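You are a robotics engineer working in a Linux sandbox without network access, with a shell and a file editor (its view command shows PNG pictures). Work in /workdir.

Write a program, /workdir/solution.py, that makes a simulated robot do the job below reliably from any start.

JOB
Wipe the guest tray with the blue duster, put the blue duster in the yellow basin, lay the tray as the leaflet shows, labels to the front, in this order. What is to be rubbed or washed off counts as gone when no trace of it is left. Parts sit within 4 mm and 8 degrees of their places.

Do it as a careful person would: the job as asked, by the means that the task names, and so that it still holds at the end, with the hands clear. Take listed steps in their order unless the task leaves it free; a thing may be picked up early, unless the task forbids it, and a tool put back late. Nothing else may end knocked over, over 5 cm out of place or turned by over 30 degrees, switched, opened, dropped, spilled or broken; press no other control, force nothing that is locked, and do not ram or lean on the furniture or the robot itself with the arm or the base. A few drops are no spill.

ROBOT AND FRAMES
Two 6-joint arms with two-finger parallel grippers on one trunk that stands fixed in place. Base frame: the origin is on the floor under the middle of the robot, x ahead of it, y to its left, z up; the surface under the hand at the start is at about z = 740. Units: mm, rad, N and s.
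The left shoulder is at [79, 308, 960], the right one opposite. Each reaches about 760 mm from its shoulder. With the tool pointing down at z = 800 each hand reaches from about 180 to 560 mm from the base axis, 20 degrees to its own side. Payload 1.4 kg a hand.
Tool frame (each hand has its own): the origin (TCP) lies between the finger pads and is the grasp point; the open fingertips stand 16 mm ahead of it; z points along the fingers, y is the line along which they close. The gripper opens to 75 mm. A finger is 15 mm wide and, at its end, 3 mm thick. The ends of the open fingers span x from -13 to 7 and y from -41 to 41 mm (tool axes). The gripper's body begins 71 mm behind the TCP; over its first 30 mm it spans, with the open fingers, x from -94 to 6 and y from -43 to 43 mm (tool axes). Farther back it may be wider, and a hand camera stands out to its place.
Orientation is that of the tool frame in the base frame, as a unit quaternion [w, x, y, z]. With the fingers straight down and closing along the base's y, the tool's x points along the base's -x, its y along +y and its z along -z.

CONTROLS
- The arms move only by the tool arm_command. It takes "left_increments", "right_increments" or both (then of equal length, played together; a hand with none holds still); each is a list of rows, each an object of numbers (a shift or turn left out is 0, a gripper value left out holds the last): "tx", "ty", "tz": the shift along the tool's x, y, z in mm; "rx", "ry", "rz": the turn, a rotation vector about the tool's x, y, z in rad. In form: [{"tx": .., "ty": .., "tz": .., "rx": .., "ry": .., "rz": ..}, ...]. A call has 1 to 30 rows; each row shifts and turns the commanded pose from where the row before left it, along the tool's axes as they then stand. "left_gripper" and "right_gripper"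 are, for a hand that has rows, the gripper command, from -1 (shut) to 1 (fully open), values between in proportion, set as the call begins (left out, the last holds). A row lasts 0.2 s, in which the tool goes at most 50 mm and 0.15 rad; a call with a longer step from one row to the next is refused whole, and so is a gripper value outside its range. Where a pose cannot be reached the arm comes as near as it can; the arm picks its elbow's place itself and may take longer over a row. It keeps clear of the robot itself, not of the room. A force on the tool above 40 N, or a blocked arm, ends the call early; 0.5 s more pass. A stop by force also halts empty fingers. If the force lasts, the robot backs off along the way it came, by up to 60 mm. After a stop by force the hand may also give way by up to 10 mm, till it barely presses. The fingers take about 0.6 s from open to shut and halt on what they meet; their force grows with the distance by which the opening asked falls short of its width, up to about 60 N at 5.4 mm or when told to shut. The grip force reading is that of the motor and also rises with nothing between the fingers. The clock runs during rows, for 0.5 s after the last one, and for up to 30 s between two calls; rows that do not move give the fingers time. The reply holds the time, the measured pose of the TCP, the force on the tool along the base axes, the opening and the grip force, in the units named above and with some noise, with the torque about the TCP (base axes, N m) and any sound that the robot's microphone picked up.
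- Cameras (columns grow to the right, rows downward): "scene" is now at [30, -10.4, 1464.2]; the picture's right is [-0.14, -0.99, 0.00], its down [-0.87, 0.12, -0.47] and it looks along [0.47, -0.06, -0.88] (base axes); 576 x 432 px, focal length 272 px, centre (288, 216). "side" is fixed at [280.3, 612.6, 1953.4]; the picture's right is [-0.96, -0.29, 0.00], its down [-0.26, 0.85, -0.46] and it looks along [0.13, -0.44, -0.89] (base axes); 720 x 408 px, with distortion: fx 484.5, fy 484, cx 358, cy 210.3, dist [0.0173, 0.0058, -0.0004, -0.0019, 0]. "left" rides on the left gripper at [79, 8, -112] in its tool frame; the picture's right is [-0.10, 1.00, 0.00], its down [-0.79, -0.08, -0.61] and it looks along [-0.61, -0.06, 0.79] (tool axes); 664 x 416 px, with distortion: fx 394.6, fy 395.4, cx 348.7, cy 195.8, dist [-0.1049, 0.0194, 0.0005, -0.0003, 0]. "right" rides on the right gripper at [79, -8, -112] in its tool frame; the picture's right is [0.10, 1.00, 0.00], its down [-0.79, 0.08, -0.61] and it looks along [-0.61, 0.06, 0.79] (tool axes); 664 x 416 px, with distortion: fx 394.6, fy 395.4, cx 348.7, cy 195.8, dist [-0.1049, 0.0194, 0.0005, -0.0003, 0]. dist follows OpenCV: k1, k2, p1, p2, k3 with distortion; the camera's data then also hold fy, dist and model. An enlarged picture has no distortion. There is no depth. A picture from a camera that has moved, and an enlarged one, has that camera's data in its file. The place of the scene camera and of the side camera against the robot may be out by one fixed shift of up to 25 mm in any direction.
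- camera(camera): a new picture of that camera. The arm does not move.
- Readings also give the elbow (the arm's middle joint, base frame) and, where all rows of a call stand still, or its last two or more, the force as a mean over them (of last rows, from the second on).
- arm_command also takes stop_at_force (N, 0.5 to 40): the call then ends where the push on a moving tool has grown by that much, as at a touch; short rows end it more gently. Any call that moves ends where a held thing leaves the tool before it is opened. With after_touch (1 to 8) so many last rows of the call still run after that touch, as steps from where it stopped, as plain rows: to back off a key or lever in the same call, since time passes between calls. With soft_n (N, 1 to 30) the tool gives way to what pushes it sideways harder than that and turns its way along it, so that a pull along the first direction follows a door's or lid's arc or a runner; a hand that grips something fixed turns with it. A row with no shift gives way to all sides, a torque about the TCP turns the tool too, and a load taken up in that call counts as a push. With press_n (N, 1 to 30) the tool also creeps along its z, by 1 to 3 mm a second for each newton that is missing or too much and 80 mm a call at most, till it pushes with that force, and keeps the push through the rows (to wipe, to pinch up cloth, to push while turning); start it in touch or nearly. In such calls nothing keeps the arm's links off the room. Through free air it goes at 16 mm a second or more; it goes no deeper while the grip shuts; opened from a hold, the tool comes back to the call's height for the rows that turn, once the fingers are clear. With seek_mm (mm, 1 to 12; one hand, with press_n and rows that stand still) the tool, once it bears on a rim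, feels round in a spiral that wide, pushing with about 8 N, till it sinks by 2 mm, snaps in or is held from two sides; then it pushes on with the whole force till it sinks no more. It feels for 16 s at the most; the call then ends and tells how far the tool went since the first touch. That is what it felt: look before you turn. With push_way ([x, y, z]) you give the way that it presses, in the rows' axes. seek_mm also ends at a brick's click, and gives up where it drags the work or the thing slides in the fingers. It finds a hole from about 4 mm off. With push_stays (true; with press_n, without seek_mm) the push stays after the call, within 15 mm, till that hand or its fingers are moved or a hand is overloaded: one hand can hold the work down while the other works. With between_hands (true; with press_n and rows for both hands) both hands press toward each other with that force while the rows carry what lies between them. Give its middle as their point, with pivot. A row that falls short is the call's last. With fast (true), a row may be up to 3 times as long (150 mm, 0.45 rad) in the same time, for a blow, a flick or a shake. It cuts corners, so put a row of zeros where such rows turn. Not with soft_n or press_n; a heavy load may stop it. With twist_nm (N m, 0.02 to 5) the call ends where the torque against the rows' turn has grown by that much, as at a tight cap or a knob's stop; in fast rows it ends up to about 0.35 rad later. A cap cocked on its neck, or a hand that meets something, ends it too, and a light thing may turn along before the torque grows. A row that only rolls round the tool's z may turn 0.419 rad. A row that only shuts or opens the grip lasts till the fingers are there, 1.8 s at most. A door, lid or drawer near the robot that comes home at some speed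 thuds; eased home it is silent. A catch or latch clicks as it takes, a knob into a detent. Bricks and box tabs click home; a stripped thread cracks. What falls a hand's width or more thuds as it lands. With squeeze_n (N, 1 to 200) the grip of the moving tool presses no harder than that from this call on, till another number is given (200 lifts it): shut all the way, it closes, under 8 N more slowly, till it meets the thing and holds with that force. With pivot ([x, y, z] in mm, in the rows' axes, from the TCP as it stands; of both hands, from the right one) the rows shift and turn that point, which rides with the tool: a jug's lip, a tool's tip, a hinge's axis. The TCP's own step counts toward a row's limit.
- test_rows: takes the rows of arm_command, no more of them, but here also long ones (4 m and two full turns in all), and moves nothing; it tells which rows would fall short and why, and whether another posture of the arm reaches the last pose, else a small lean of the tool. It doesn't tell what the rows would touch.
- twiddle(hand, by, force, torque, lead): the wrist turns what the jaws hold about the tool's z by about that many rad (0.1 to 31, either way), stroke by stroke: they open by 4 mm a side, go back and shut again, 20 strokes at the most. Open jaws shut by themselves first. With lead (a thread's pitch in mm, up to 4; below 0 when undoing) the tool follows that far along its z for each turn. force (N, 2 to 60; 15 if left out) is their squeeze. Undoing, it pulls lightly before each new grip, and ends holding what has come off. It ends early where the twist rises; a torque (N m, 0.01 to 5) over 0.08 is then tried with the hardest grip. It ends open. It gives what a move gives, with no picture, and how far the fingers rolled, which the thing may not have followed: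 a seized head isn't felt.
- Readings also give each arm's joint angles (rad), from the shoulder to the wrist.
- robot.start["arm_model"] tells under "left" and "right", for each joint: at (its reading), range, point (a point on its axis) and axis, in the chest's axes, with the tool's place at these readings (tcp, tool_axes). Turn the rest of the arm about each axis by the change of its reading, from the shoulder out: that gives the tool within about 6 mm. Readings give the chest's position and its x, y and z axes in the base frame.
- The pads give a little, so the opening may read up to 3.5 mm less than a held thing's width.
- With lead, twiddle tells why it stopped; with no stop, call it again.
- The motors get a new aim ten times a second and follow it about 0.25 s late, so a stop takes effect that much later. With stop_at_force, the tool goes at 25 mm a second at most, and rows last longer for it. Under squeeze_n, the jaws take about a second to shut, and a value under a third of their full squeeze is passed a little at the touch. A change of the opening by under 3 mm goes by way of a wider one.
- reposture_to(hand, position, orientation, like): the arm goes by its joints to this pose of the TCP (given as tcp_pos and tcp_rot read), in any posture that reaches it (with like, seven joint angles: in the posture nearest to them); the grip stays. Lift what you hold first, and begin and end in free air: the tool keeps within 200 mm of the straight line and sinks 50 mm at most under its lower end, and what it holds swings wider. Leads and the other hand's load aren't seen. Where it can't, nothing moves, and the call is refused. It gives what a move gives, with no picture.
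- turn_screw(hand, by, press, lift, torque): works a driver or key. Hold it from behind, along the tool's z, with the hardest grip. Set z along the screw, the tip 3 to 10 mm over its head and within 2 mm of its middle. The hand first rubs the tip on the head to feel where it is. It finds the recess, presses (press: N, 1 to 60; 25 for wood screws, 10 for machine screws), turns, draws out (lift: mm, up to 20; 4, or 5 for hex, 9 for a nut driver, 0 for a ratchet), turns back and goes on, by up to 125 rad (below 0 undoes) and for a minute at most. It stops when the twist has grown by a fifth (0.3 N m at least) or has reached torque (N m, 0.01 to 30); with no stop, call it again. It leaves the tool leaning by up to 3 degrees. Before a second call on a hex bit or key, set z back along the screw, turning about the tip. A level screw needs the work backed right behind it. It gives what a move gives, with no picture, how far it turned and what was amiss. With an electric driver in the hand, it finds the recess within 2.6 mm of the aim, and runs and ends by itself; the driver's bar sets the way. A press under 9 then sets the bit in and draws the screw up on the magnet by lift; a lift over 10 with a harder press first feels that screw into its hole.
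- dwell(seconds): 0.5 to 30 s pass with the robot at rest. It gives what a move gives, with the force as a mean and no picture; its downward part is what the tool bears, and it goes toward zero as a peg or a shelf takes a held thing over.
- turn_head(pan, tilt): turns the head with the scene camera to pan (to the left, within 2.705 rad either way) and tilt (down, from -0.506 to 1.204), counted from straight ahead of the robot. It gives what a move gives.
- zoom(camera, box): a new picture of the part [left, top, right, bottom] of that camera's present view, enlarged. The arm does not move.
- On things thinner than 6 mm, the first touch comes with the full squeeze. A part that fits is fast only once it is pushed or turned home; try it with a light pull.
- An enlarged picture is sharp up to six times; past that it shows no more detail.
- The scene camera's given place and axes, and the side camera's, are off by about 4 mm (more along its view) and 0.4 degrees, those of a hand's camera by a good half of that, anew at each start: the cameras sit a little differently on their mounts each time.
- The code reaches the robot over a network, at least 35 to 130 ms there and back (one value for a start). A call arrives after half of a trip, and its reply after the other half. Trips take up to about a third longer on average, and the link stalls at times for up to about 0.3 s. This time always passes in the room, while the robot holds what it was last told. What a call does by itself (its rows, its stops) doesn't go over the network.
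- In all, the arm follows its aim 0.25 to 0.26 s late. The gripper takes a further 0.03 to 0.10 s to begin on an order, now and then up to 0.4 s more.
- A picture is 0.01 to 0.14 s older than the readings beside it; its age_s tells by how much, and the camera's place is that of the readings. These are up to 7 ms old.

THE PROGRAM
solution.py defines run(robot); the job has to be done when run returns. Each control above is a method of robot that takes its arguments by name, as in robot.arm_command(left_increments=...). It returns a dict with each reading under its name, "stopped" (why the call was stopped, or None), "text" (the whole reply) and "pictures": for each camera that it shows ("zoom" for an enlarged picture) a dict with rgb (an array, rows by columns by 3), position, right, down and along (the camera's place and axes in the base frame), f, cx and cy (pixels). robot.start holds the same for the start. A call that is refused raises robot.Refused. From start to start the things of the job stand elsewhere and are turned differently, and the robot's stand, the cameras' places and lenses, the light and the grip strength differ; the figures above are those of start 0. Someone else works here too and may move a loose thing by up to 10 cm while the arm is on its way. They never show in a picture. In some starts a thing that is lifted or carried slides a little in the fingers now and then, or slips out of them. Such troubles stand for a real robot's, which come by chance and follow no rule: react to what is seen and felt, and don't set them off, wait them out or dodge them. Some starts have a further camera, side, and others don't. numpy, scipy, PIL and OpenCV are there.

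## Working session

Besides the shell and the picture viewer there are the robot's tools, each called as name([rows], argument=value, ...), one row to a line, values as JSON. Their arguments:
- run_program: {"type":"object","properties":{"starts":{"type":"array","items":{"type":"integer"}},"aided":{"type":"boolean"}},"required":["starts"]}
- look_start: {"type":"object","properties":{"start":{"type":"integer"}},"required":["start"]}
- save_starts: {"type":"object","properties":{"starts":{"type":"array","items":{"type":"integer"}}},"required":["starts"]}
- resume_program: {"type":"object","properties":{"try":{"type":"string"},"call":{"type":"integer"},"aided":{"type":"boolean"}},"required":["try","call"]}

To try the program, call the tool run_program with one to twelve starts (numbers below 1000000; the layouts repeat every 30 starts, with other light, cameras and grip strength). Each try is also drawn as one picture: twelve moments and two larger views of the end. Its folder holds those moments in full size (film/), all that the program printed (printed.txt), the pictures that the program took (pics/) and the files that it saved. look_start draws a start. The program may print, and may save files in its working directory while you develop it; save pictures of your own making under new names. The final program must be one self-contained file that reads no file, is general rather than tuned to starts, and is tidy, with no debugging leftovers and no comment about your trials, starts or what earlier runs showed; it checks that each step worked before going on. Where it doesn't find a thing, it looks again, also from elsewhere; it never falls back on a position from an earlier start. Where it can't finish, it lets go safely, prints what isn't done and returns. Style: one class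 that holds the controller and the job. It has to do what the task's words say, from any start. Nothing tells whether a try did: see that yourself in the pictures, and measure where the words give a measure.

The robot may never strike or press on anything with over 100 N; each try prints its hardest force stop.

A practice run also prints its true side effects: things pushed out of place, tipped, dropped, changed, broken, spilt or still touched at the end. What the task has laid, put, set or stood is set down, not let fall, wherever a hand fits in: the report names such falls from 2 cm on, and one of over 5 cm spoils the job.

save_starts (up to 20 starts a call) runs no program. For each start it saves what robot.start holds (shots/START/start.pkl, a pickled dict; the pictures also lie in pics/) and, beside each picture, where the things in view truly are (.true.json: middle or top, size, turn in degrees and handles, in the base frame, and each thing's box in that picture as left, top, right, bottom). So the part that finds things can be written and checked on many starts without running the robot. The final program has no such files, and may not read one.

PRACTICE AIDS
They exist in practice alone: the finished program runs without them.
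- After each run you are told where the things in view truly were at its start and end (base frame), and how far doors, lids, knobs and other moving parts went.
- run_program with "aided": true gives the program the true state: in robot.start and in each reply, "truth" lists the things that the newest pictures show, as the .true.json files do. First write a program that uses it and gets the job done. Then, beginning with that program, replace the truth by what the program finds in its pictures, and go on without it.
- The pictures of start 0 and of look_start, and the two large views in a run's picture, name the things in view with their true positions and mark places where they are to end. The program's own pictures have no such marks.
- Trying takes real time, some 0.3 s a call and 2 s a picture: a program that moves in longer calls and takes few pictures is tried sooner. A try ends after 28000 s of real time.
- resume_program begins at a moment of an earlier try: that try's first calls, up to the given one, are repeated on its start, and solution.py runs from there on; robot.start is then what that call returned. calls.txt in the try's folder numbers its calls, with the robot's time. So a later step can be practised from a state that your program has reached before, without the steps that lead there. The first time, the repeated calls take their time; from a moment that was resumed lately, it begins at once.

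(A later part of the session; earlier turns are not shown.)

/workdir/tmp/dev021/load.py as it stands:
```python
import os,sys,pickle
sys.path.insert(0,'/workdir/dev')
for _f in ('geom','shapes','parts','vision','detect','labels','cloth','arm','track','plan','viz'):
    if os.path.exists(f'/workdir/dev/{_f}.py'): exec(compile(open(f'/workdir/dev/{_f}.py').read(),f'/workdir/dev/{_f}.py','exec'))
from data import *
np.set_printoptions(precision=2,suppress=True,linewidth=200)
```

```bash
cd /workdir; cat dev/plan.py
```

```text
# ---------------------------------------------------------------- planning

PAD = np.array([-3.0, 0.0, 8.0])
LENS_AXIS = np.array([-0.61, 0.0, 0.79])
PARKED = np.array([2.35, 0.3, 1.6, 1.24, 0.0, 0.0])
TUCKED = np.array([1.9, -0.1, 1.8, 1.44, 0.0, 0.0])
CLEAR_HEIGHT = TABLE + 125
REGRASP_COST = 3.0

# The way of a thing's leading corner into a close-fitting place: how far it is short of its side of
# the place, the share of the play that it takes up there, its depth, and the share of the lean.
ENTRY = ((5, 0, -5, 1), (3, 0, 0, 1), (0, 0.8, 4.5, 1), (0, 0.8, 9, 0.9), (0, 0.8, 13, 0.4), (0, 0, 17, 0))


def clearance(points, radii, obstacles):
    """The least gap between each set of spheres and the obstacles, up to 40 mm."""
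    gaps = np.full(points.shape[:-1], 40.0)
    radii = np.broadcast_to(radii, gaps.shape)
    for thing in obstacles:
        offset = points - middle_of(thing)
        near = np.einsum("...i,...i", offset, offset) < (thing.shape.radius + radii + 40) ** 2
        for body in thing.shape.solids if near.any() else ():
            gaps[near] = np.minimum(gaps[near], distance(points[near], body, thing.T) - radii[near])
    return gaps.min(-1)


def grasps(thing):
    """Ways to take a thing: poses of the tool, widths between the pads, and costs."""
    tools, widths, costs = [], [], []
    for place in thing.shape.pinches:
        ways = rz(np.pi * (np.arange(24) / 12 if place.axis is None else np.array([0.5, 1.5]) - place.axis / 2))
        R = ways[:, None] @ ry(np.radians(np.arange(0, 360, 5)))
        poses = thing.T @ pose(R, (ways @ place.point)[:, None] - R @ PAD).reshape(-1, 4, 4)
        tools.append(poses[(poses[:, 2, 2] < -0.42) & (np.abs(poses[:, 2, 1]) < 0.12)])
        widths += [place.width] * len(tools[-1])
        costs += [place.cost] * len(tools[-1])
    return np.vstack(tools), np.array(widths), np.array(costs)


def strained(arm, tools, widths, costs, shortfall):
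    """Grasps near these that are askew or fall short, and their poses once the thing has yielded."""
    rng = np.random.default_rng(0)
    nearer = shifted(tools, 0.16 * ([60, 300 * arm.side, 0] - tools[:, :3, 3]) * [1, 1, 0])
    promise = (tools[:, 2, 2] < -0.5) * (joint_room(readings_for(arm, nearer)) > 0) + 1e-3
    chosen = rng.choice(len(tools), 40000, p=promise / promise.sum())
    pitch, yaw, skew, short, high = rng.uniform(-1, 1, (5, len(chosen)))
    tools, ahead = tools[chosen], unit(tools[chosen, :3, 2] * [1, 1, 0])
    yaw, skew, short, high = 0.45 * yaw ** 3, 0.5 * skew ** 5, shortfall * short ** 2, 8 * high ** 2
    places = apply(tools, PAD) - short[:, None] * ahead + high[:, None] * UP
    square = tools[:, :3, :3] @ ry(0.045 * pitch)
    askew = rz(yaw) @ Rotation.from_rotvec(np.cross(tools[:, :3, 1], UP) * skew[:, None]).as_matrix() @ square
    costs = costs[chosen] + 1 + 6 * np.abs(yaw) + 10 * np.abs(skew) + short / 2.5 + high / 6
    return pose(askew, places - askew @ PAD), pose(square, places - square @ PAD), widths[chosen], costs


def reach_costs(arm, tools, rise, least=0.02):
    """How awkward these poses are for the arm, which also has to get that far above them."""
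    room = np.minimum(*(joint_room(readings_for(arm, shifted(tools, z * UP))) for z in (0, rise)))
    tilt = np.arccos(np.clip(-tools[:, 2, 2], -1, 1))
    costs = 1.5 * tilt ** 2 + 1.5 * np.clip(1 - room / 0.25, 0, 1) ** 2
    return np.where((room > least) & (tilt < 1.17 - least), costs, np.inf)


def room_costs(arm, tools, widths, margins, obstacles, thing, ample=14.0, least=1.0):
    """How tight it is for the open hand around a thing at these poses, and the openings that suit.

    The margins rise; an opening suits only if the fingers can pass through all narrower ones.
    """
    q, costs, openings, blocked = readings_for(arm, tools), [], [], False
    for margin, cost in margins:
        opening = np.minimum(widths + margin, FULL_OPENING)
        points, radii = arm_spheres(arm.side, q, tools, opening)
        gap = clearance(points, radii, obstacles)
        over_table = points[..., 2] - radii - TABLE
        blocked |= (gap < least) | (over_table.min(1) < least + 0.5) | (clearance(points, radii, thing) < 0.5)
        body = np.minimum(gap, over_table[:, radii > 8].min(1))
        cost = cost + 2.0 * np.clip(1 - body / ample, 0, 1) ** 2 + 0.7 * np.maximum(4 - body, 0)
        costs.append(np.where(blocked, np.inf, cost))
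        openings.append(opening)
    best = np.argmin(costs, 0), np.arange(len(tools))
    return np.array(costs)[best], np.array(openings)[best]


def sight_costs(arm, tools, point, obstacles):
    """What it costs at these poses that something stands between the hand's camera and a point."""
    rays = apply(tools, arm.mount[:3, 3]) - point
    return 1.5 * (clearance(point + np.linspace(0.15, 0.7, 8)[:, None] * rays[:, None], 0.0, obstacles) < 3)


def hover_height(T, shape, obstacles):
    """How far above the pose T a thing is safely clear of all low things next to that place."""
    points = apply(T, shape.skin[:, :3])
    tops = [top_of(other.shape, other.T) for other in obstacles
            if other is not PLATE and other.shape is not LEAFLET and clearance(points, 0.0, [other]) < 20]
    return max(tops + [points[:, 2].min()]) - points[:, 2].min() + 18


def pick_options(arm, thing, obstacles, shortfall=None):
    """The best grasps that this arm can take a thing with; given a shortfall, strained ones."""
    tools, widths, costs = grasps(thing)
    square = tools
    if shortfall is not None and len(tools):
        tools, square, widths, costs = strained(arm, tools, widths, costs, shortfall)
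    tips = apply(tools, hand_points(widths + 8)[:, HAND_SPHERES[:, 2] > 0])[..., 2].min(1) - 1.5
    rise = np.maximum(lowest(thing.shape, thing.T) + np.where(widths < 10, 7.0, 3.5) - tips, 0)
    tools, square = shifted(tools, rise[:, None] * UP), shifted(square, rise[:, None] * UP)
    costs = np.where(rise < 10, costs + rise / 6, np.inf)
    costs += reach_costs(arm, tools, 40.0)
    order = np.argsort(costs)[:np.isfinite(costs).sum()]
    openings, itself = np.zeros(len(costs)), [] if thing.shape is DUSTER else [thing]
    for batch in np.array_split(order, len(order) // 500 + 1)[:6]:
        tight, openings[batch] = room_costs(arm, tools[batch], widths[batch], ((8, 2), (14, 0.5), (24, 0)),
                                            obstacles, itself)
        costs[batch] += tight
        chosen = np.flatnonzero(np.isfinite(costs) & (openings > 0))
        if len(chosen) > 150:
            break
    return Record(tools=tools[chosen], grips=inv(square[chosen]) @ thing.T, widths=widths[chosen],
                  openings=openings[chosen], costs=costs[chosen], leeway=0.0)


def move_with(arm, picks, k, **more):
    return Record(arm=arm, tool=picks.tools[k], grip=picks.grips[k], width=picks.widths[k],
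                  opening=picks.openings[k], **more)


def best_place(arm, shape, picks, targets, obstacles, final):
    """The cheapest of these grasps and target poses, or nothing; a grasp once taken gets more leeway.

    A final place needs a good view. Where the fingers have no room, the thing is let go a little above.
    """
    drops = np.array([2.5, 5.5, 8.5, 11.5] if final and (shape is SOAP or picks.leeway) else [2.5 * final])
    pick, target, drop = (k.ravel() for k in np.indices((len(picks.costs), len(targets), len(drops))))
    tools = shifted(targets[target] @ inv(picks.grips)[pick], drops[drop, None] * UP)
    grazing = np.clip(0.55 + tools[:, 2, :3] @ LENS_AXIS, 0, 1)
    costs = picks.costs[pick] + (5 if final else 1) * grazing + drop * (1.5 if shape.lead else 0.4)
    costs += reach_costs(arm, tools, hover_height(targets[0], shape, obstacles), 0.03 - 0.04 * picks.leeway)
    order = np.argsort(costs)[:np.isfinite(costs).sum()]
    best = None
    for batch in np.array_split(order, len(order) // 120 + 1)[:16]:
        if not len(batch) or best and best.cost < costs[batch[0]] + 0.3:
            break
        tight, openings = room_costs(arm, tools[batch], picks.widths[pick[batch]], ((6, 0.6), (12, 0.2), (20, 0)),
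                                     obstacles, [], least=1.5 - 3 * picks.leeway)
        if final and shape.lead:
            tight += sight_costs(arm, tools[batch], targets[0, :3, 3] + 35 * UP, obstacles)
        k = np.argmin(costs[batch] + tight)
        if costs[batch[k]] + tight[k] < (best.cost if best else np.inf):
            best = move_with(arm, picks, pick[batch[k]], cost=costs[batch[k]] + tight[k], release=openings[k],
                             target=targets[target[batch[k]]], drop=drops[drop[batch[k]]],
                             kind="lay" if final else "set aside")
    return best


def entry(lead, side, depth):
    """The poses, counted from its seat, that take a thing into a place of this depth by one side."""
    corner, way, lean = lead.corner * side[:3], lead.way * side[:3], lead.lean * side[:3] * side[3]
    return np.array([twist(np.r_[(taken * lead.play - short) * side[3] * way + max(depth - deep, 2.5) * UP,
                                 share * np.cross(UP, lean)], corner) for short, taken, deep, share in ENTRY])


def entries(arm, target, depth, obstacles):
    """The entries that the arm can make with what it holds, the easiest first."""
    found = []
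    for side in ((x, y, 0, scale) for x in (-1, 1) for y in (-1, 1) for scale in (1, 0.6, 0.1)):
        poses = entry(arm.held.shape.lead, np.array(side), depth)
        tools = target @ poses @ inv(arm.grip)
        cost = reach_costs(arm, tools, 0.0, -0.03).max() + 6 * (1 - side[3])
        if np.isfinite(cost):
            gap = clearance(*arm_spheres(arm.side, readings_for(arm, tools), tools, arm.gap), obstacles).min()
            found.append((cost + max(6 - gap, 0) / 2, poses))
    return [poses for _, poses in sorted(found, key=lambda option: option[0])]


def cheapest(moves):
    return min((move for move in moves if move), key=lambda move: move.cost, default=None)


def radius_from(arm, places):
    return np.linalg.norm(places[..., :2] - [60, 300 * arm.side], axis=-1)


def nearest(arms, place):
    return min(arms, key=lambda arm: radius_from(arm, place))


def places_within(region, margin, step):
    """Places on the table that lie within a convex region, grown by a margin."""
    places = level_grid(SEARCH_AREA, step, TABLE).reshape(-1, 3)
    return places[(places[:, :2] @ region[:, :2].T + region[:, 2] < margin).all(1)]


def free_spots(giver, taker, shape, obstacles, region):
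    """Roomy places on the table or the tray where one arm can leave a thing for another, or itself."""
    places = places_within(region, -10, 15)
    around = np.r_[[[0, 0, 12]], 25 * rz(np.arange(8) * np.pi / 4)[:, :, 0] + 30 * UP,
                   70 * rz(np.arange(8) * np.pi / 4)[:, :, 0] + 60 * UP]
    costs = sum(np.clip(1 - clearance(places[:, None] + point, 0.0, obstacles) / 30, 0, 1) for point in around) / 2
    for arm, far in ((giver, 450), (taker, 400)):
        costs += (np.maximum(radius_from(arm, places) - far, 0) + np.maximum(260 - radius_from(arm, places), 0)) / 80
    spots = []
    while len(spots) < 8 and np.isfinite(costs.min()):
        place = places[costs.argmin()]
        costs[np.linalg.norm(places - place, axis=1) < 20 + shape.radius / 3] = np.inf
        spots.append(np.r_[place[:2], support_level(place, obstacles)])
    return spots


def stages_at(spot, shape, rest, obstacles):
    """The poses in which a thing can lie at a spot in this way, well apart from all else."""
    poses = flat(*spot, np.arange(24) * np.pi / 12) @ rest
    points = apply(poses, shape.skin[:, :3])
    points[..., 2] = np.maximum(points[..., 2], TABLE + 16)
    return poses[clearance(points, 0.0, obstacles) > 10]


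def plan_lay(options, shape, targets, obstacles):
    return cheapest(best_place(arm, shape, picks, targets, obstacles, True) for arm, picks in options)


def onward_cost(arms, spot, staged, targets, obstacles):
    """What it costs to lay a thing from where it is staged; failing that, how far it is from upright."""
    options = [(arm, pick_options(arm, staged, obstacles)) for arm in arms]
    move = plan_lay(options, staged.shape, targets, obstacles)
    if move:
        return move.cost
    better = [stages_at(spot, staged.shape, rest, obstacles) for rest in staged.shape.rests
              if rest[2, 2] > staged.T[2, 2] + 0.5]
    righting = cheapest(best_place(arm, staged.shape, picks, stages, obstacles, False)
                        for arm, picks in options for stages in better if len(stages))
    return 65 - 40 * staged.T[2, 2] + (min(righting.cost, 20) if righting else 25)


def plan_aside(arms, giver, picks, thing, targets, obstacles, region, rival=np.inf):
    """A move that sets a thing down where it can be taken anew and laid, if that beats the rival.

    A thing that has tumbled may need several such moves, each of which leaves it better placed.
    """
    spots = free_spots(giver, nearest(arms, targets[0, :3, 3]), thing.shape, obstacles, region)
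    best = None
    for rest in (rest for rest in thing.shape.rests if rest[2, 2] > thing.T[2, 2] - 0.5):
        budget = 14 if rival > 20 or upright(rest) else 0
        for spot in spots:
            stages = stages_at(spot, thing.shape, rest, obstacles)
            for _ in range(4 if upright(rest) else 8):
                move = len(stages) and budget and best_place(giver, thing.shape, picks, stages, obstacles, False)
                if not move or move.cost + REGRASP_COST + 1 > rival:
                    break
                staged = Record(shape=thing.shape, T=move.target)
                move.cost += REGRASP_COST + onward_cost(arms, spot, staged, targets, obstacles)
                if move.cost < rival:
                    best, rival = move, move.cost
                stages, budget = stages[np.linalg.norm(stages - move.target, axis=(1, 2)) > 0.6], budget - 1
    return best


def plan_move(arms, thing, targets, obstacles, region, ready=True):
    """The next move of a standing thing towards one of the targets; if it is not ready for them, aside."""
    for shortfall in (None, 0.0):
        options = [(arm, pick_options(arm, thing, obstacles, shortfall)) for arm in arms]
        giver, picks = min(options, key=lambda option: option[1].costs.min(initial=np.inf))
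        if len(picks.costs):
            direct = plan_lay(options, thing.shape, targets, obstacles) if ready and shortfall is None else None
            rival = direct.cost if direct else np.inf
            if rival < picks.costs.min() + REGRASP_COST + 1:
                return direct
            return plan_aside(arms, giver, picks, thing, targets, obstacles, region, rival) or direct
    return plan_draw(arms, thing, obstacles)


def plan_draw(arms, thing, obstacles):
    """A move that slides a thing along the table, to where it is better in reach."""
    arm = nearest(arms, thing.T[:3, 3])
    picks = pick_options(arm, thing, obstacles, shortfall=20.0)
    inward = unit(([60, 300 * arm.side, 0] - thing.T[:3, 3]) * [1, 1, 0])
    shares = np.linspace(0.15, 1, 7)[:, None]
    for k in np.argsort(picks.costs)[:60:4]:
        for length, angle in ((length, angle) for length in (90, 60, 35) for angle in (0, -0.4, 0.4, -0.8, 0.8)):
            way = length * rz(angle) @ inward
            tools = shifted(picks.tools[k], shares * way + 3 * UP)
            q = readings_for(arm, tools)
            if (joint_room(q).min() > 0.02
                    and clearance(*arm_spheres(arm.side, q, tools, picks.openings[k]), obstacles).min() > 3
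                    and clearance(apply(shifted(thing.T, shares * way + 3 * UP), thing.shape.skin[:, :3]),
                                  0.0, obstacles).min() > 6):
                return move_with(arm, picks, k, cost=picks.costs[k], release=picks.openings[k],
                                 target=shifted(thing.T, way), drop=0.0, kind="draw")
    return None


def plan_nudge(arms, thing, targets, obstacles):
    """A move that slides a holder, with what sits in it, to the target that is nearest to it."""
    target = min(targets, key=lambda T: np.linalg.norm(between(thing.T, T)[3:]))
    move = plan_lay([(arm, pick_options(arm, thing, obstacles)) for arm in arms], thing.shape, target[None], obstacles)
    if move:
        move.kind = "draw"
    return move


def viewpoint(arm, point, obstacles, tool=None, outlooks=(380 * UP,)):
    """Readings at which the hand is above all things and its camera sees a point, or nothing.

    They are near to those of a tool pose, if that is given; else the camera is near to an outlook,
    which is counted from the point.
    """
    swing = np.arctan2(point[1] - 300 * arm.side, point[0] - 60)
    R = [rz(swing + turn) @ ry(np.pi - tilt) for tilt in (-0.3, 0, 0.3, 0.6) for turn in np.arange(-2, 2.1, 0.5)]
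    if tool is not None:
        R += [rot(share * np.cross(tool[:3, 2], -UP) + turn * UP) @ tool[:3, :3]
              for share in (0, 0.3, 0.6, 1.0) for turn in (0, -0.4, 0.4, -0.9, 0.9)]
    R = np.array(R)
    seen = arm.mount[:3, 3] + np.outer([190, 230, 270, 310, 350, 400, 460], [-0.39, 0.0, 0.92])
    tools = pose(R[:, None], point - np.einsum("rij,dj->rdi", R, seen)).reshape(-1, 4, 4)
    q = readings_for(arm, tools)
    tools, q = tools[joint_room(q) > 0.04], q[joint_room(q) > 0.04]
    if not len(q):
        return None
    if tool is None:
        costs = np.linalg.norm(apply(tools, arm.mount[:3, 3])[:, None] - point - outlooks, axis=-1).min(1) / 60
    else:
        costs = (np.linalg.norm(np.nan_to_num(q - readings_for(arm, tool)), axis=1)
                 + np.linalg.norm(tools[:, :3, 3] - point, axis=1) / 100)
    points, radii = arm_spheres(arm.side, q, tools, arm.gap)
    costs += 4 * np.maximum(0.8 - q[:, 2], 0) + np.maximum(CLEAR_HEIGHT - (points[..., 2] - radii).min(1), 0) / 8
    return q[np.argmin(costs + np.maximum(20 - clearance(points, radii, obstacles), 0))]


def plan_rub(arm, places, obstacles):
    """The cheapest turn of the tool in which the shut hand can pass over all these places."""
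    swing = np.arctan2(places[:, 1].mean() - 300 * arm.side, places[:, 0].mean() - 60)
    best = Record(cost=np.inf)
    for tilt in np.arange(-0.3, 0.95, 0.15):
        for spin in np.arange(-1.6, 1.7, 0.4):
            tools = pose(rz(swing) @ ry(np.pi - tilt) @ rz(spin), places)
            cost = reach_costs(arm, tools, 30.0).max() + 0.1 * abs(spin)
            if cost < best.cost:
                cost += room_costs(arm, tools, np.full(len(tools), 10.0), ((0, 0),), obstacles, [], 28.0)[0].max()
                best = min(best, Record(cost=cost, R=tools[0, :3, :3]), key=lambda option: option.cost)
    return best


def moving_spheres(arm, q):
    """The spheres of an arm at these readings, with what it holds."""
    tool = true_tool(arm, q)
    points, radii = arm_spheres(arm.side, q, tool, arm.gap)
    if arm.held is None:
        return points, radii
    skin = apply(arm.grip, arm.held.shape.skin[::2, :3])
    return np.concatenate([points, apply(tool, skin)], -2), np.r_[radii, np.ones(len(skin))]


def underside(arm, q):
    points, radii = moving_spheres(arm, q)
    return (points[..., 2] - radii).min(-1)


def reachable_part(arm, tools, least_elbow=JOINT_LOW[2] - 0.03):
    """The readings for a run of poses, as far as the arm can follow it."""
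    path = readings_for(arm, tools, least_elbow)
    return path[np.cumsum(joint_room(path + [0, 0, 0.1, 0, 0, 0]) < 0) == 0]


def raised(arm, path, level=CLEAR_HEIGHT):
    """The path with the arm lifted at the shoulder wherever the hand or its load is below the level."""
    path = path.copy()
    for _ in range(3):
        lever = radius_from(arm, true_tool(arm, path)[:, :3, 3])
        path[:, 1] -= np.maximum(level - underside(arm, path), 0) / np.maximum(lever, 200)
    return path


def ascent(arm, q, level=CLEAR_HEIGHT):
    """A path from these readings as straight up as can be, until hand and load are above the level."""
    tool = true_tool(arm, q)
    height = max(level - underside(arm, q), 0)
    upward = tool_line(tool, shifted(tool, height * UP), 10.0, 0.1)
    path = np.vstack([q, reachable_part(arm, upward, np.clip(q[2], JOINT_LOW[2], 0.7))])
    return np.vstack([path, raised(arm, path[-1:], level)])


def route(arm, start, goal, obstacles):
    """A path of readings that goes up, over all low things and round the tall ones, and down."""
    up, down = ascent(arm, start), ascent(arm, goal)[::-1]
    start, goal = up[-1], down[0]
    ends = clearance(*moving_spheres(arm, np.array([start, goal])), obstacles).min()
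    first, last = (np.r_[q[0], TUCKED[1:5], q[5]] for q in (start, goal))
    paths, gaps = [], []
    for stops in ([], [(start + last) / 2], [(first + goal) / 2], [first], [last], [first, last]):
        stops = [start] + stops + [goal]
        paths.append(raised(arm, np.vstack([joint_line(a, b, int(np.abs(b - a).max() / 0.05) + 1)
                                            for a, b in zip(stops, stops[1:])])))
        gaps.append(clearance(*moving_spheres(arm, paths[-1]), obstacles).min())
        if gaps[-1] > min(25, ends - 2):
            break
    return up, paths[np.argmax(gaps)], down


def paced(side, path, speed):
    """The path, after its first point, in steps of one row each that start and end gently."""
    tools = tool_pose(side, path)
    turns = Rotation.from_matrix(tools[1:, :3, :3] @ np.swapaxes(tools[:-1, :3, :3], 1, 2)).magnitude()
    lengths = np.max([np.linalg.norm(np.diff(tools[:, :3, 3], axis=0), axis=1), 330 * turns,
                      330 * np.abs(np.diff(path, axis=0)).max(1)], axis=0)
    gone = np.r_[0, np.cumsum(lengths + 1e-6)]
    count = int(gone[-1] / (0.2 * speed) + 1.8)
    steps = np.minimum(np.minimum(np.arange(count), np.arange(count)[::-1]) + 1, 2)
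    marks = gone[-1] * np.cumsum(steps) / steps.sum()
    return np.array([np.interp(marks, gone, column) for column in path.T]).T


def aims_for(arm, path):
    """What to command so that the soft joints follow a path: each that moves is led by its friction."""
    anchor, way, aims = arm.q, np.zeros(6), []
    for q in path:
        moves = np.abs(q - anchor) > 0.0015
        way, anchor = np.where(moves, np.sign(q - anchor), way), np.where(moves, q, anchor)
        aims.append(anchor + arm.sag + way * (FRICTION + BACKLASH) + np.abs(way) * arm.play)
    return np.clip(aims, JOINT_LOW - 0.03, JOINT_HIGH + 0.03), way
```

```bash
cd /workdir; cat dev/parts.py dev/track.py
```

```text
# ---------------------------------------------------------------- the things of the job

ROUND, HALF_TURN, ONE_WAY = 24, 2, 1
ON_FACE, ON_SIDE, ON_HEAD = rx(np.pi / 2), ry(np.pi / 2), rx(np.pi)


def make_shape(edges, solids, screens=(), wall=(), pinches=(), turns=HALF_TURN, tumbles=(),
               floor=0.0, squeeze=20.0, lead=None, crisp=0.8, tinted=lambda points: True, face=None):
    """Turns is how often the outline repeats in a full turn, tumbles how it lies when tipped over.

    Floor is the height at which it carries what is put into it, lead how it enters its own place
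    if that fits closely, crisp the share of its edges that a picture can be expected to show,
    tinted tells where it has its main colour, and face holds the lines of its flat label as boxes.
    """
    skin = np.vstack([surface(body) for body in solids])
    rests = [pose(R, [0, 0, 0]) for R in (np.eye(3), *tumbles)]
    middle = (skin[:, :3].min(0) + skin[:, :3].max(0)) / 2
    for rest in rests:
        rest[:3, 3] = -np.r_[apply(rest, middle)[:2], apply(rest, skin[:, :3])[:, 2].min()]
    return Record(edges=np.vstack(edges), wall=lathe(wall), screens=list(screens), halo=1.0,
                  solids=solids, skin=skin, tinted=np.ones(len(skin), bool) & tinted(skin[:, :3]),
                  middle=middle, radius=np.linalg.norm(skin[:, :3] - middle, axis=1).max(),
                  height=skin[:, 2].max(), rests=rests, pinches=sum(pinches, []), turns=turns,
                  floor=floor, squeeze=squeeze, lead=lead, crisp=crisp, face=face)


def pinch(z, width, axis=None, cost=0.0, along=(0,), across=(0,)):
    """Places for the pads, which close along the thing's x (0), its y (1), or any diameter."""
    return [Record(point=np.array([x, y, z], float), width=width, axis=axis, cost=cost + abs(x) / 40)
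            for x in along for y in across]


def leading(corner, lean, play, over=False):
    """A thing goes into, or over, its place leaning towards one corner, with that much play there."""
    way = np.sign(corner) if corner[0] != corner[1] else unit(np.array(corner))
    return Record(corner=np.r_[corner, 0], lean=np.r_[lean, 0], way=np.r_[-way if over else way, 0], play=play)


def tub(length, width, corner, height, wall, top, bottom, floor, **options):
    inner = max(corner - wall / 2, 0)
    edges = [brim(length, width, corner, height, 1, top), brim(length, width, corner, 0, -1, bottom),
             brim(length - 2 * wall, width - 2 * wall, inner, height, 1, top, inward=True)]
    solids = [solid(length, width, corner, 0, height, wall), solid(length, width, corner, 0, floor)]
    x, y = length / 2, width / 2
    walls = [box(*(sign * np.array(spans)), (bottom / 2, height - top / 2)) for sign in (-1, 1)
             for spans in (((corner / 2 - x, x - corner / 2), (y - wall, y)), ((x - wall, x), (corner / 2 - y, y - corner / 2)))]
    return make_shape(edges, solids, walls, floor=floor, **options)


def holder(width, height, holes):
    pinches = [pinch(height / 2, width, 1, along=(0, -30, 30, -55, 55))]
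    return make_shape(block(192, width, height) + holes, [solid(192, width, 0, 0, height)],
                      [slab(192, width, height)], pinches=pinches, tumbles=[ON_FACE, ON_HEAD],
                      floor=5.0, squeeze=35.0, crisp=0.7)


def carton(height):
    pinches = [pinch(z, width, axis, cost + extra) for width, axis, cost in ((22, 1, 0), (45, 0, 0.4))
               for z, extra in ((height - 20, 0), (height - 10, 0.3), (height - 35, 0.6))]
    face = Record(frame=pose(ON_FACE, (0, -11, height - 25)), half=np.array([17.0, 17.0]),
                  boxes=[(-14.5, 14.5, 3.0, 8.0), (-6.5, 6.5, -8.7, -3.2)])
    return make_shape(block(45, 22, height), [solid(45, 22, 0, 0, height)], [slab(45, 22, height)],
                      pinches=pinches, tumbles=[ON_FACE, ON_SIDE, ON_HEAD], squeeze=15.0, face=face,
                      lead=leading((22.5, 11), (0.12, 0.17), 1.0))


def leaflet():
    lean = pose(rx(-0.533), (0, 0, 8))
    rim = brim(424, 294, 0, 0, rounding=0.0, step=8.0)
    board = lean @ pose(rx(np.pi / 2), (0, 0, 147))
    edges = np.c_[apply(board, rim[:, :3]), (rim[:, 3:12].reshape(-1, 3, 3) @ board[:3, :3].T).reshape(-1, 9),
                  rim[:, 12]]
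    solids = [solid(424, 294, 0, -6, 0, frame=board), solid(424, 150, 0, 0, 6, frame=flat(0, 75, 0))]
    screen = convex(apply(board, box((-212, 212), (-147, 147), (-4, 0)).points))
    shape = make_shape([edges], solids, [screen], turns=ONE_WAY)
    shape.rests = [np.eye(4)]
    return shape


TRAY = tub(354, 258, 3, 20, 8.1, 2.4, 3.9, 4.0, crisp=0.7)
BASIN = tub(190.4, 170.4, 20.8, 27.9, 3, 1, 9.8, 4.0, crisp=0.7,
            tinted=lambda points: np.abs(points[:, :2]).max(1) > 70)
DISH = tub(86, 58, 10.5, 18, 3.9, 1.1, 4.2, 4.0, crisp=0.55, tumbles=[ON_FACE, ON_SIDE, ON_HEAD],
           pinches=[pinch(10, 58, 1, along=(0, -15, 15, -26, 26)), pinch(15, 4, 0, 2.0, (0, -10, 10), (-41, 41)),
                    pinch(15, 4, 1, 2.0, (0, -22, 22), (-27, 27))])
LEAFLET = leaflet()
STAND = holder(52, 24, [ring(37, 24, inward=True, x=x) for x in (-69, -23, 23, 69)])
RACK = holder(40, 30, [brim(47, 24, 0, 30, inward=True, x=x) for x in (-60, 0, 60)])
TALL_CARTON, SHORT_CARTON = carton(100), carton(75)
BOTTLE = make_shape(
    [ring(23.6, 95, rounding=0.9, step=3), ring(23.6, 81.5, facing=-1, step=3), ring(35, 70.4),
     ring(35, 0, facing=-1, rounding=3.7)],
    [solid(35, 35, 17.5, 0, 74), solid(23.6, 23.6, 11.8, 74, 95)],
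    [turned([(1, 17), (70.4, 17), (80.5, 11)]), turned([(81.5, 11.5), (94.5, 11.5)])],
    wall=[(3, 17.5), (70.4, 17.5)], turns=ROUND, tumbles=[ON_FACE],
    lead=leading((10, 10), (0.13, 0.13), 1.0),
    pinches=[pinch(57, 35), pinch(89.5, 23.6, cost=0.6), pinch(45, 35, cost=0.6)],
    tinted=lambda points: (np.abs(points[:, 2] - 43) > 16) & (np.hypot(points[:, 0], points[:, 1]) > 13))
SOAP = make_shape(
    block(58, 38, 22, 4.5) + [brim(56, 15, 0, 22, inward=True)], [solid(58, 38, 4.5, 0, 22)],
    [convex(np.r_[slab(52, 32, 22).points, slab(58, 38, 16).points + [0, 0, 3]])],
    pinches=[pinch(z, width, axis, (z - 14) / 10, along) for z in (14, 17.5)
             for width, axis, along in ((58, 0, (0, -8, 8)), (38, 1, (0, -16, 16)))],
    tumbles=[ON_FACE, ON_SIDE, ON_HEAD], crisp=0.7,
    tinted=lambda points: (np.abs(points[:, 1]) > 8) | (points[:, 2] < 20),
    face=Record(frame=flat(0, 0, 22), half=np.array([25.0, 5.5]),
                boxes=[(-22.5, -16.6, -2.2, 4), (-16, -2.4, -2.2, 2.7), (-2, 1, -2.2, 3.6), (3.3, 7.7, -2.2, 4),
                       (8, 22.7, -2.2, 2.7), (17.7, 20.2, -3.8, -2.2)]))
COASTER = make_shape(
    [ring(60, 16, rounding=1.9), ring(60, 0, facing=-1, rounding=3.2),
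     ring(51.9, 16, inward=True, rounding=0.8)], [solid(60, 60, 30, 0, 16, 5), solid(60, 60, 30, 0, 4)],
    wall=[(3, 30), (14, 30)],
    pinches=[pinch(8.5, 60), pinch(14, 60, cost=2.0), pinch(15, 6, None, 2.0, across=(-27, 27))],
    turns=ROUND, tumbles=[ON_HEAD, ON_FACE], floor=4.0, crisp=0.7)
GLASS = make_shape(
    [ring(53.6, 85), ring(49.6, 85, inward=True), ring(45.3, 0, facing=-1)],
    [solid(50, 50, 25, 0, 45), solid(53.6, 53.6, 26.8, 45, 85)], [turned([(0, 22), (84, 26)])],
    wall=[(0, 22.65), (85, 26.8)],
    pinches=[pinch(70, 53), pinch(50, 51, cost=0.8)], turns=ROUND, tumbles=[ON_FACE, ON_HEAD],
    floor=74.2, lead=leading((16, 16), (0.08, 0.08), 2.0), crisp=0.55)
COVER = make_shape(
    [ring(58.7, 15.8, rounding=1.0), ring(58.7, 0, facing=-1)], [solid(58.7, 58.7, 29.35, 0, 15.8)],
    [turned([(0, 29), (15.5, 29)])], wall=[(0, 29.35), (15, 29.35)], pinches=[pinch(8.5, 58.7)],
    turns=ROUND, tumbles=[ON_HEAD, ON_FACE], squeeze=9.0, lead=leading((20, 20), (0.14, 0.14), 1.2, over=True))
DUSTER = make_shape([np.zeros((0, 13))], [solid(100, 100, 10, 0, 18)], [slab(104, 104, 18)],
                    pinches=[pinch(11, 31, 0), pinch(11, 31, 1)], turns=4, squeeze=200.0)
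PLATE = Record(T=np.eye(4), shape=Record(
    solids=[solid(260, 850, 0, 600, 892, frame=flat(32, 0, 0))], middle=np.array([32.0, 0, 830]),
    radius=460.0, screens=[box((-98, 162), (-425, 425), (830, 892))], halo=8.0))

# Logarithms of red and of blue over green and of green itself, against the table; the last's spread.
COLOURS = {
    "table": (0.0, 0.0, -0.05, 0.22), "tray": (-0.01, 0.02, 0.58, 0.15), "white": (0.05, -0.055, 0.42, 0.3),
    "teak": (0.39, -0.5, -0.6, 0.55), "yellow": (0.21, -0.95, 0.0, 0.35), "green": (-0.46, -0.09, -0.1, 0.45),
    "pink": (0.28, -0.03, 0.0, 0.35), "sky": (-0.28, 0.28, -0.3, 0.4), "blue": (-0.21, 1.04, -0.9, 0.45),
    "slate": (-0.065, -0.02, -0.3, 0.3), "glass": (-0.11, -0.03, 0.1, 0.25)}

FIXTURES = [("tray", TRAY, "tray"), ("leaflet", LEAFLET, "white"), ("basin", BASIN, "yellow"),
            ("duster", DUSTER, "blue")]

# The leaflet, step by step: name, shape, colour, what it goes into, and where in that (right, back).
LAYOUT = [
    ("carton rack", RACK, "teak", "tray", (-58, 85)),
    ("bottle stand", STAND, "teak", "tray", (-58, 2)),
    ("soap dish", DISH, "slate", "tray", (-58, -75)),
    ("back coaster", COASTER, "teak", "tray", (118.5, 50)),
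    ("front coaster", COASTER, "teak", "tray", (118.5, -45)),
    ("vanity kit", SHORT_CARTON, "white", "carton rack", (0, 0)),
    ("shower cap", SHORT_CARTON, "sky", "carton rack", (60, 0)),
    ("dental kit", TALL_CARTON, "green", "carton rack", (-60, 0)),
    ("conditioner", BOTTLE, "white", "bottle stand", (-23, 0)),
    ("shower gel", BOTTLE, "green", "bottle stand", (23, 0)),
    ("shampoo", BOTTLE, "yellow", "bottle stand", (-69, 0)),
    ("body lotion", BOTTLE, "pink", "bottle stand", (69, 0)),
    ("soap", SOAP, "white", "soap dish", (0, 0)),
    ("back glass", GLASS, "glass", "back coaster", (0, 0)),
    ("front glass", GLASS, "glass", "front coaster", (0, 0)),
    ("back cover", COVER, "white", "back glass", (0, 0)),
    ("front cover", COVER, "white", "front glass", (0, 0))]
LAYOUT_STEPS = (5, 8, 12, 15, 17)


def make_things():
    """All things by name, as yet without a pose."""
    things = {}
    for name, shape, colour, *place in FIXTURES + LAYOUT:
        things[name] = Record(name=name, shape=shape, colour=colour, T=None, doubt=2.5,
                              tries=0, alarms=0, searches=0, missed_at=[],
                              holder=things[place[0]] if place else None, spot=place[1] if place else None)
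        forget(things[name])
    return things


def middle_of(thing):
    return apply(thing.T, thing.shape.middle)


def lowest(shape, T):
    return apply(T, shape.skin[:, :3])[..., 2].min(-1)


def top_of(shape, T):
    return apply(T, shape.skin[:, :3])[:, 2].max()


def upright(T):
    return T[2, 2] > 0.95


def base_of(part):
    """The part on the floor of the tray that is to carry a part, or else the part itself."""
    return base_of(part.holder) if part.holder.holder else part


def seat_in(thing, T):
    """Where the leaflet wants a thing whose holder stands at T, the latter turned to the front."""
    return T @ flat(*thing.spot, thing.holder.shape.floor)


def due_pose(thing):
    """The place that the leaflet gives to a thing, by the tray."""
    return seat_in(thing, due_pose(thing.holder)) if thing.holder else thing.T


def home_pose(thing):
    """The same by its holder, as that stands."""
    holder = thing.holder
    front = heading(due_pose(holder))
    turn = 0.0 if holder.shape.turns == ROUND else wrap(heading(holder.T) - front, np.pi)
    return seat_in(thing, flat(*holder.T[:3, 3], front + turn))


# ---------------------------------------------------------------- where a hand truly is
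# An arm's errors are learnt from its camera by a Kalman filter. They are: lasting offsets of the
# joints, offsets that fade as the arm moves on, the camera's seat, and the robot's stand.

LASTING, FADING, SEAT, STAND_ERROR = (slice(k, k + 6) for k in (0, 6, 12, 18))
FADING_SPREAD = np.array([2.0, 3.0, 3.0, 3.0, 3.0, 3.0]) / 1000
FIRST_ERRORS = np.r_[0, 0.004, [0] * 10, 0.8, 0, -1.1, 0, 0, 0, 3.5, 0, 3.3, 0, -0.0166, 0]
FIRST_DOUBT = spread(0.008, 0.007, 0.009, 0.033, 0.028, 0.035, *FADING_SPREAD, 2, 2, 3, *[0.004] * 3,
                     9, 7, 2.5, 0.003, 0.005, 0.005)
TABLE_MIDDLE = np.array([400.0, 0.0, TABLE])


def make_arm(name, start):
    side, q = SIDES[name], read_joints(start, name)
    read = tool_pose(side, q)
    return Record(name=name, side=side, q=q, command=read, in_step=False, sag=SAG.copy(),
                  play=np.zeros(6), errors=FIRST_ERRORS.copy(), doubt=FIRST_DOUBT.copy(),
                  mount=inv(read) @ given_pose(start["pictures"][name]),
                  opening=FULL_OPENING, gap=FULL_OPENING, held=None, grip=None, parked=False, calibrated=False)


def note_joints(arm, q):
    keep = np.ones(24)
    keep[FADING] = np.exp(-np.linalg.norm(q - arm.q) / 1.5)
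    arm.errors = arm.errors * keep
    arm.doubt = arm.doubt * np.outer(keep, keep) + FIRST_DOUBT * (1 - keep ** 2)
    arm.play = np.clip(arm.play - (q - arm.q), -BACKLASH, BACKLASH)
    arm.q = q


def true_joints(arm, q=None):
    """The angles that the joints truly have at these readings, or at the present ones."""
    q = arm.q if q is None else q
    return q + arm.errors[LASTING] + arm.errors[FADING] + arm.play + bending(q)


def true_tool(arm, q=None):
    return twist(arm.errors[STAND_ERROR], TABLE_MIDDLE) @ tool_pose(arm.side, true_joints(arm, q))


def readings_for(arm, T, least_elbow=None):
    """The joint readings at which the tool truly has this pose, or each of these."""
    angles = solve_joints(arm.side, inv(twist(arm.errors[STAND_ERROR], TABLE_MIDDLE)) @ T, least_elbow)
    q = 2 * angles - true_joints(arm, angles)
    return q + angles - true_joints(arm, q)


def camera_seat(arm):
    return twist(arm.errors[SEAT], arm.mount[:3, 3]) @ arm.mount


def carry_over(lever):
    """Turns a shift and turn about one point into those about a point that lies a lever away."""
    return np.block([[np.eye(3), np.cross(np.eye(3), lever).T], [np.zeros((3, 3)), np.eye(3)]])


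def camera_rates(arm, pivot):
    """How the camera shifts and turns, about the pivot, with each of the arm's errors."""
    tool = true_tool(arm)
    joints = joint_rates(arm.side, true_joints(arm), pivot)
    seat = carry_over(pivot - apply(tool, arm.mount[:3, 3])) @ np.kron(np.eye(2), tool[:3, :3])
    return np.hstack([joints, joints, seat, carry_over(pivot - TABLE_MIDDLE)])


def learn(arm, rates, prior, step, information):
    """Takes in a measurement that has moved its prior by a step and adds this information."""
    gain = arm.doubt @ rates.T @ np.linalg.inv(prior)
    arm.errors = arm.errors + gain @ step
    arm.doubt = arm.doubt - gain @ (prior - np.linalg.inv(np.linalg.inv(prior) + information)) @ gain.T


def locate_camera(arm, view, landmarks):
    """Fits the hand's picture to the things around, learns from it, and tells how well they agree.

    Where they do not, the fit is tried again with more doubt about what has been learnt.
    """
    view.T = true_tool(arm) @ camera_seat(arm)
    pivot = view.T[:3, 3] + 220 * view.T[:3, 2]
    rates, least, results = camera_rates(arm, pivot), 0.42, []
    for doubt in (arm.doubt, arm.doubt + 0.25 * FIRST_DOUBT):
        prior = rates @ doubt @ rates.T + spread(0.4, 0.4, 0.4, 0.002, 0.002, 0.002)
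        result = fit(view, landmarks, view.screens, pivot, 2 * prior, loose=True)
        result.placed = result.support > least and result.count > 30
        if result.placed:
            arm.doubt = doubt
            learn(arm, rates, prior, -result.step, result.information)
            view.T = inv(result.motion) @ view.T
            return result
        results.append(result)
        if result.count < 120:
            break
        least = max(result.support + 0.2, 0.55)
    return results[0]
```

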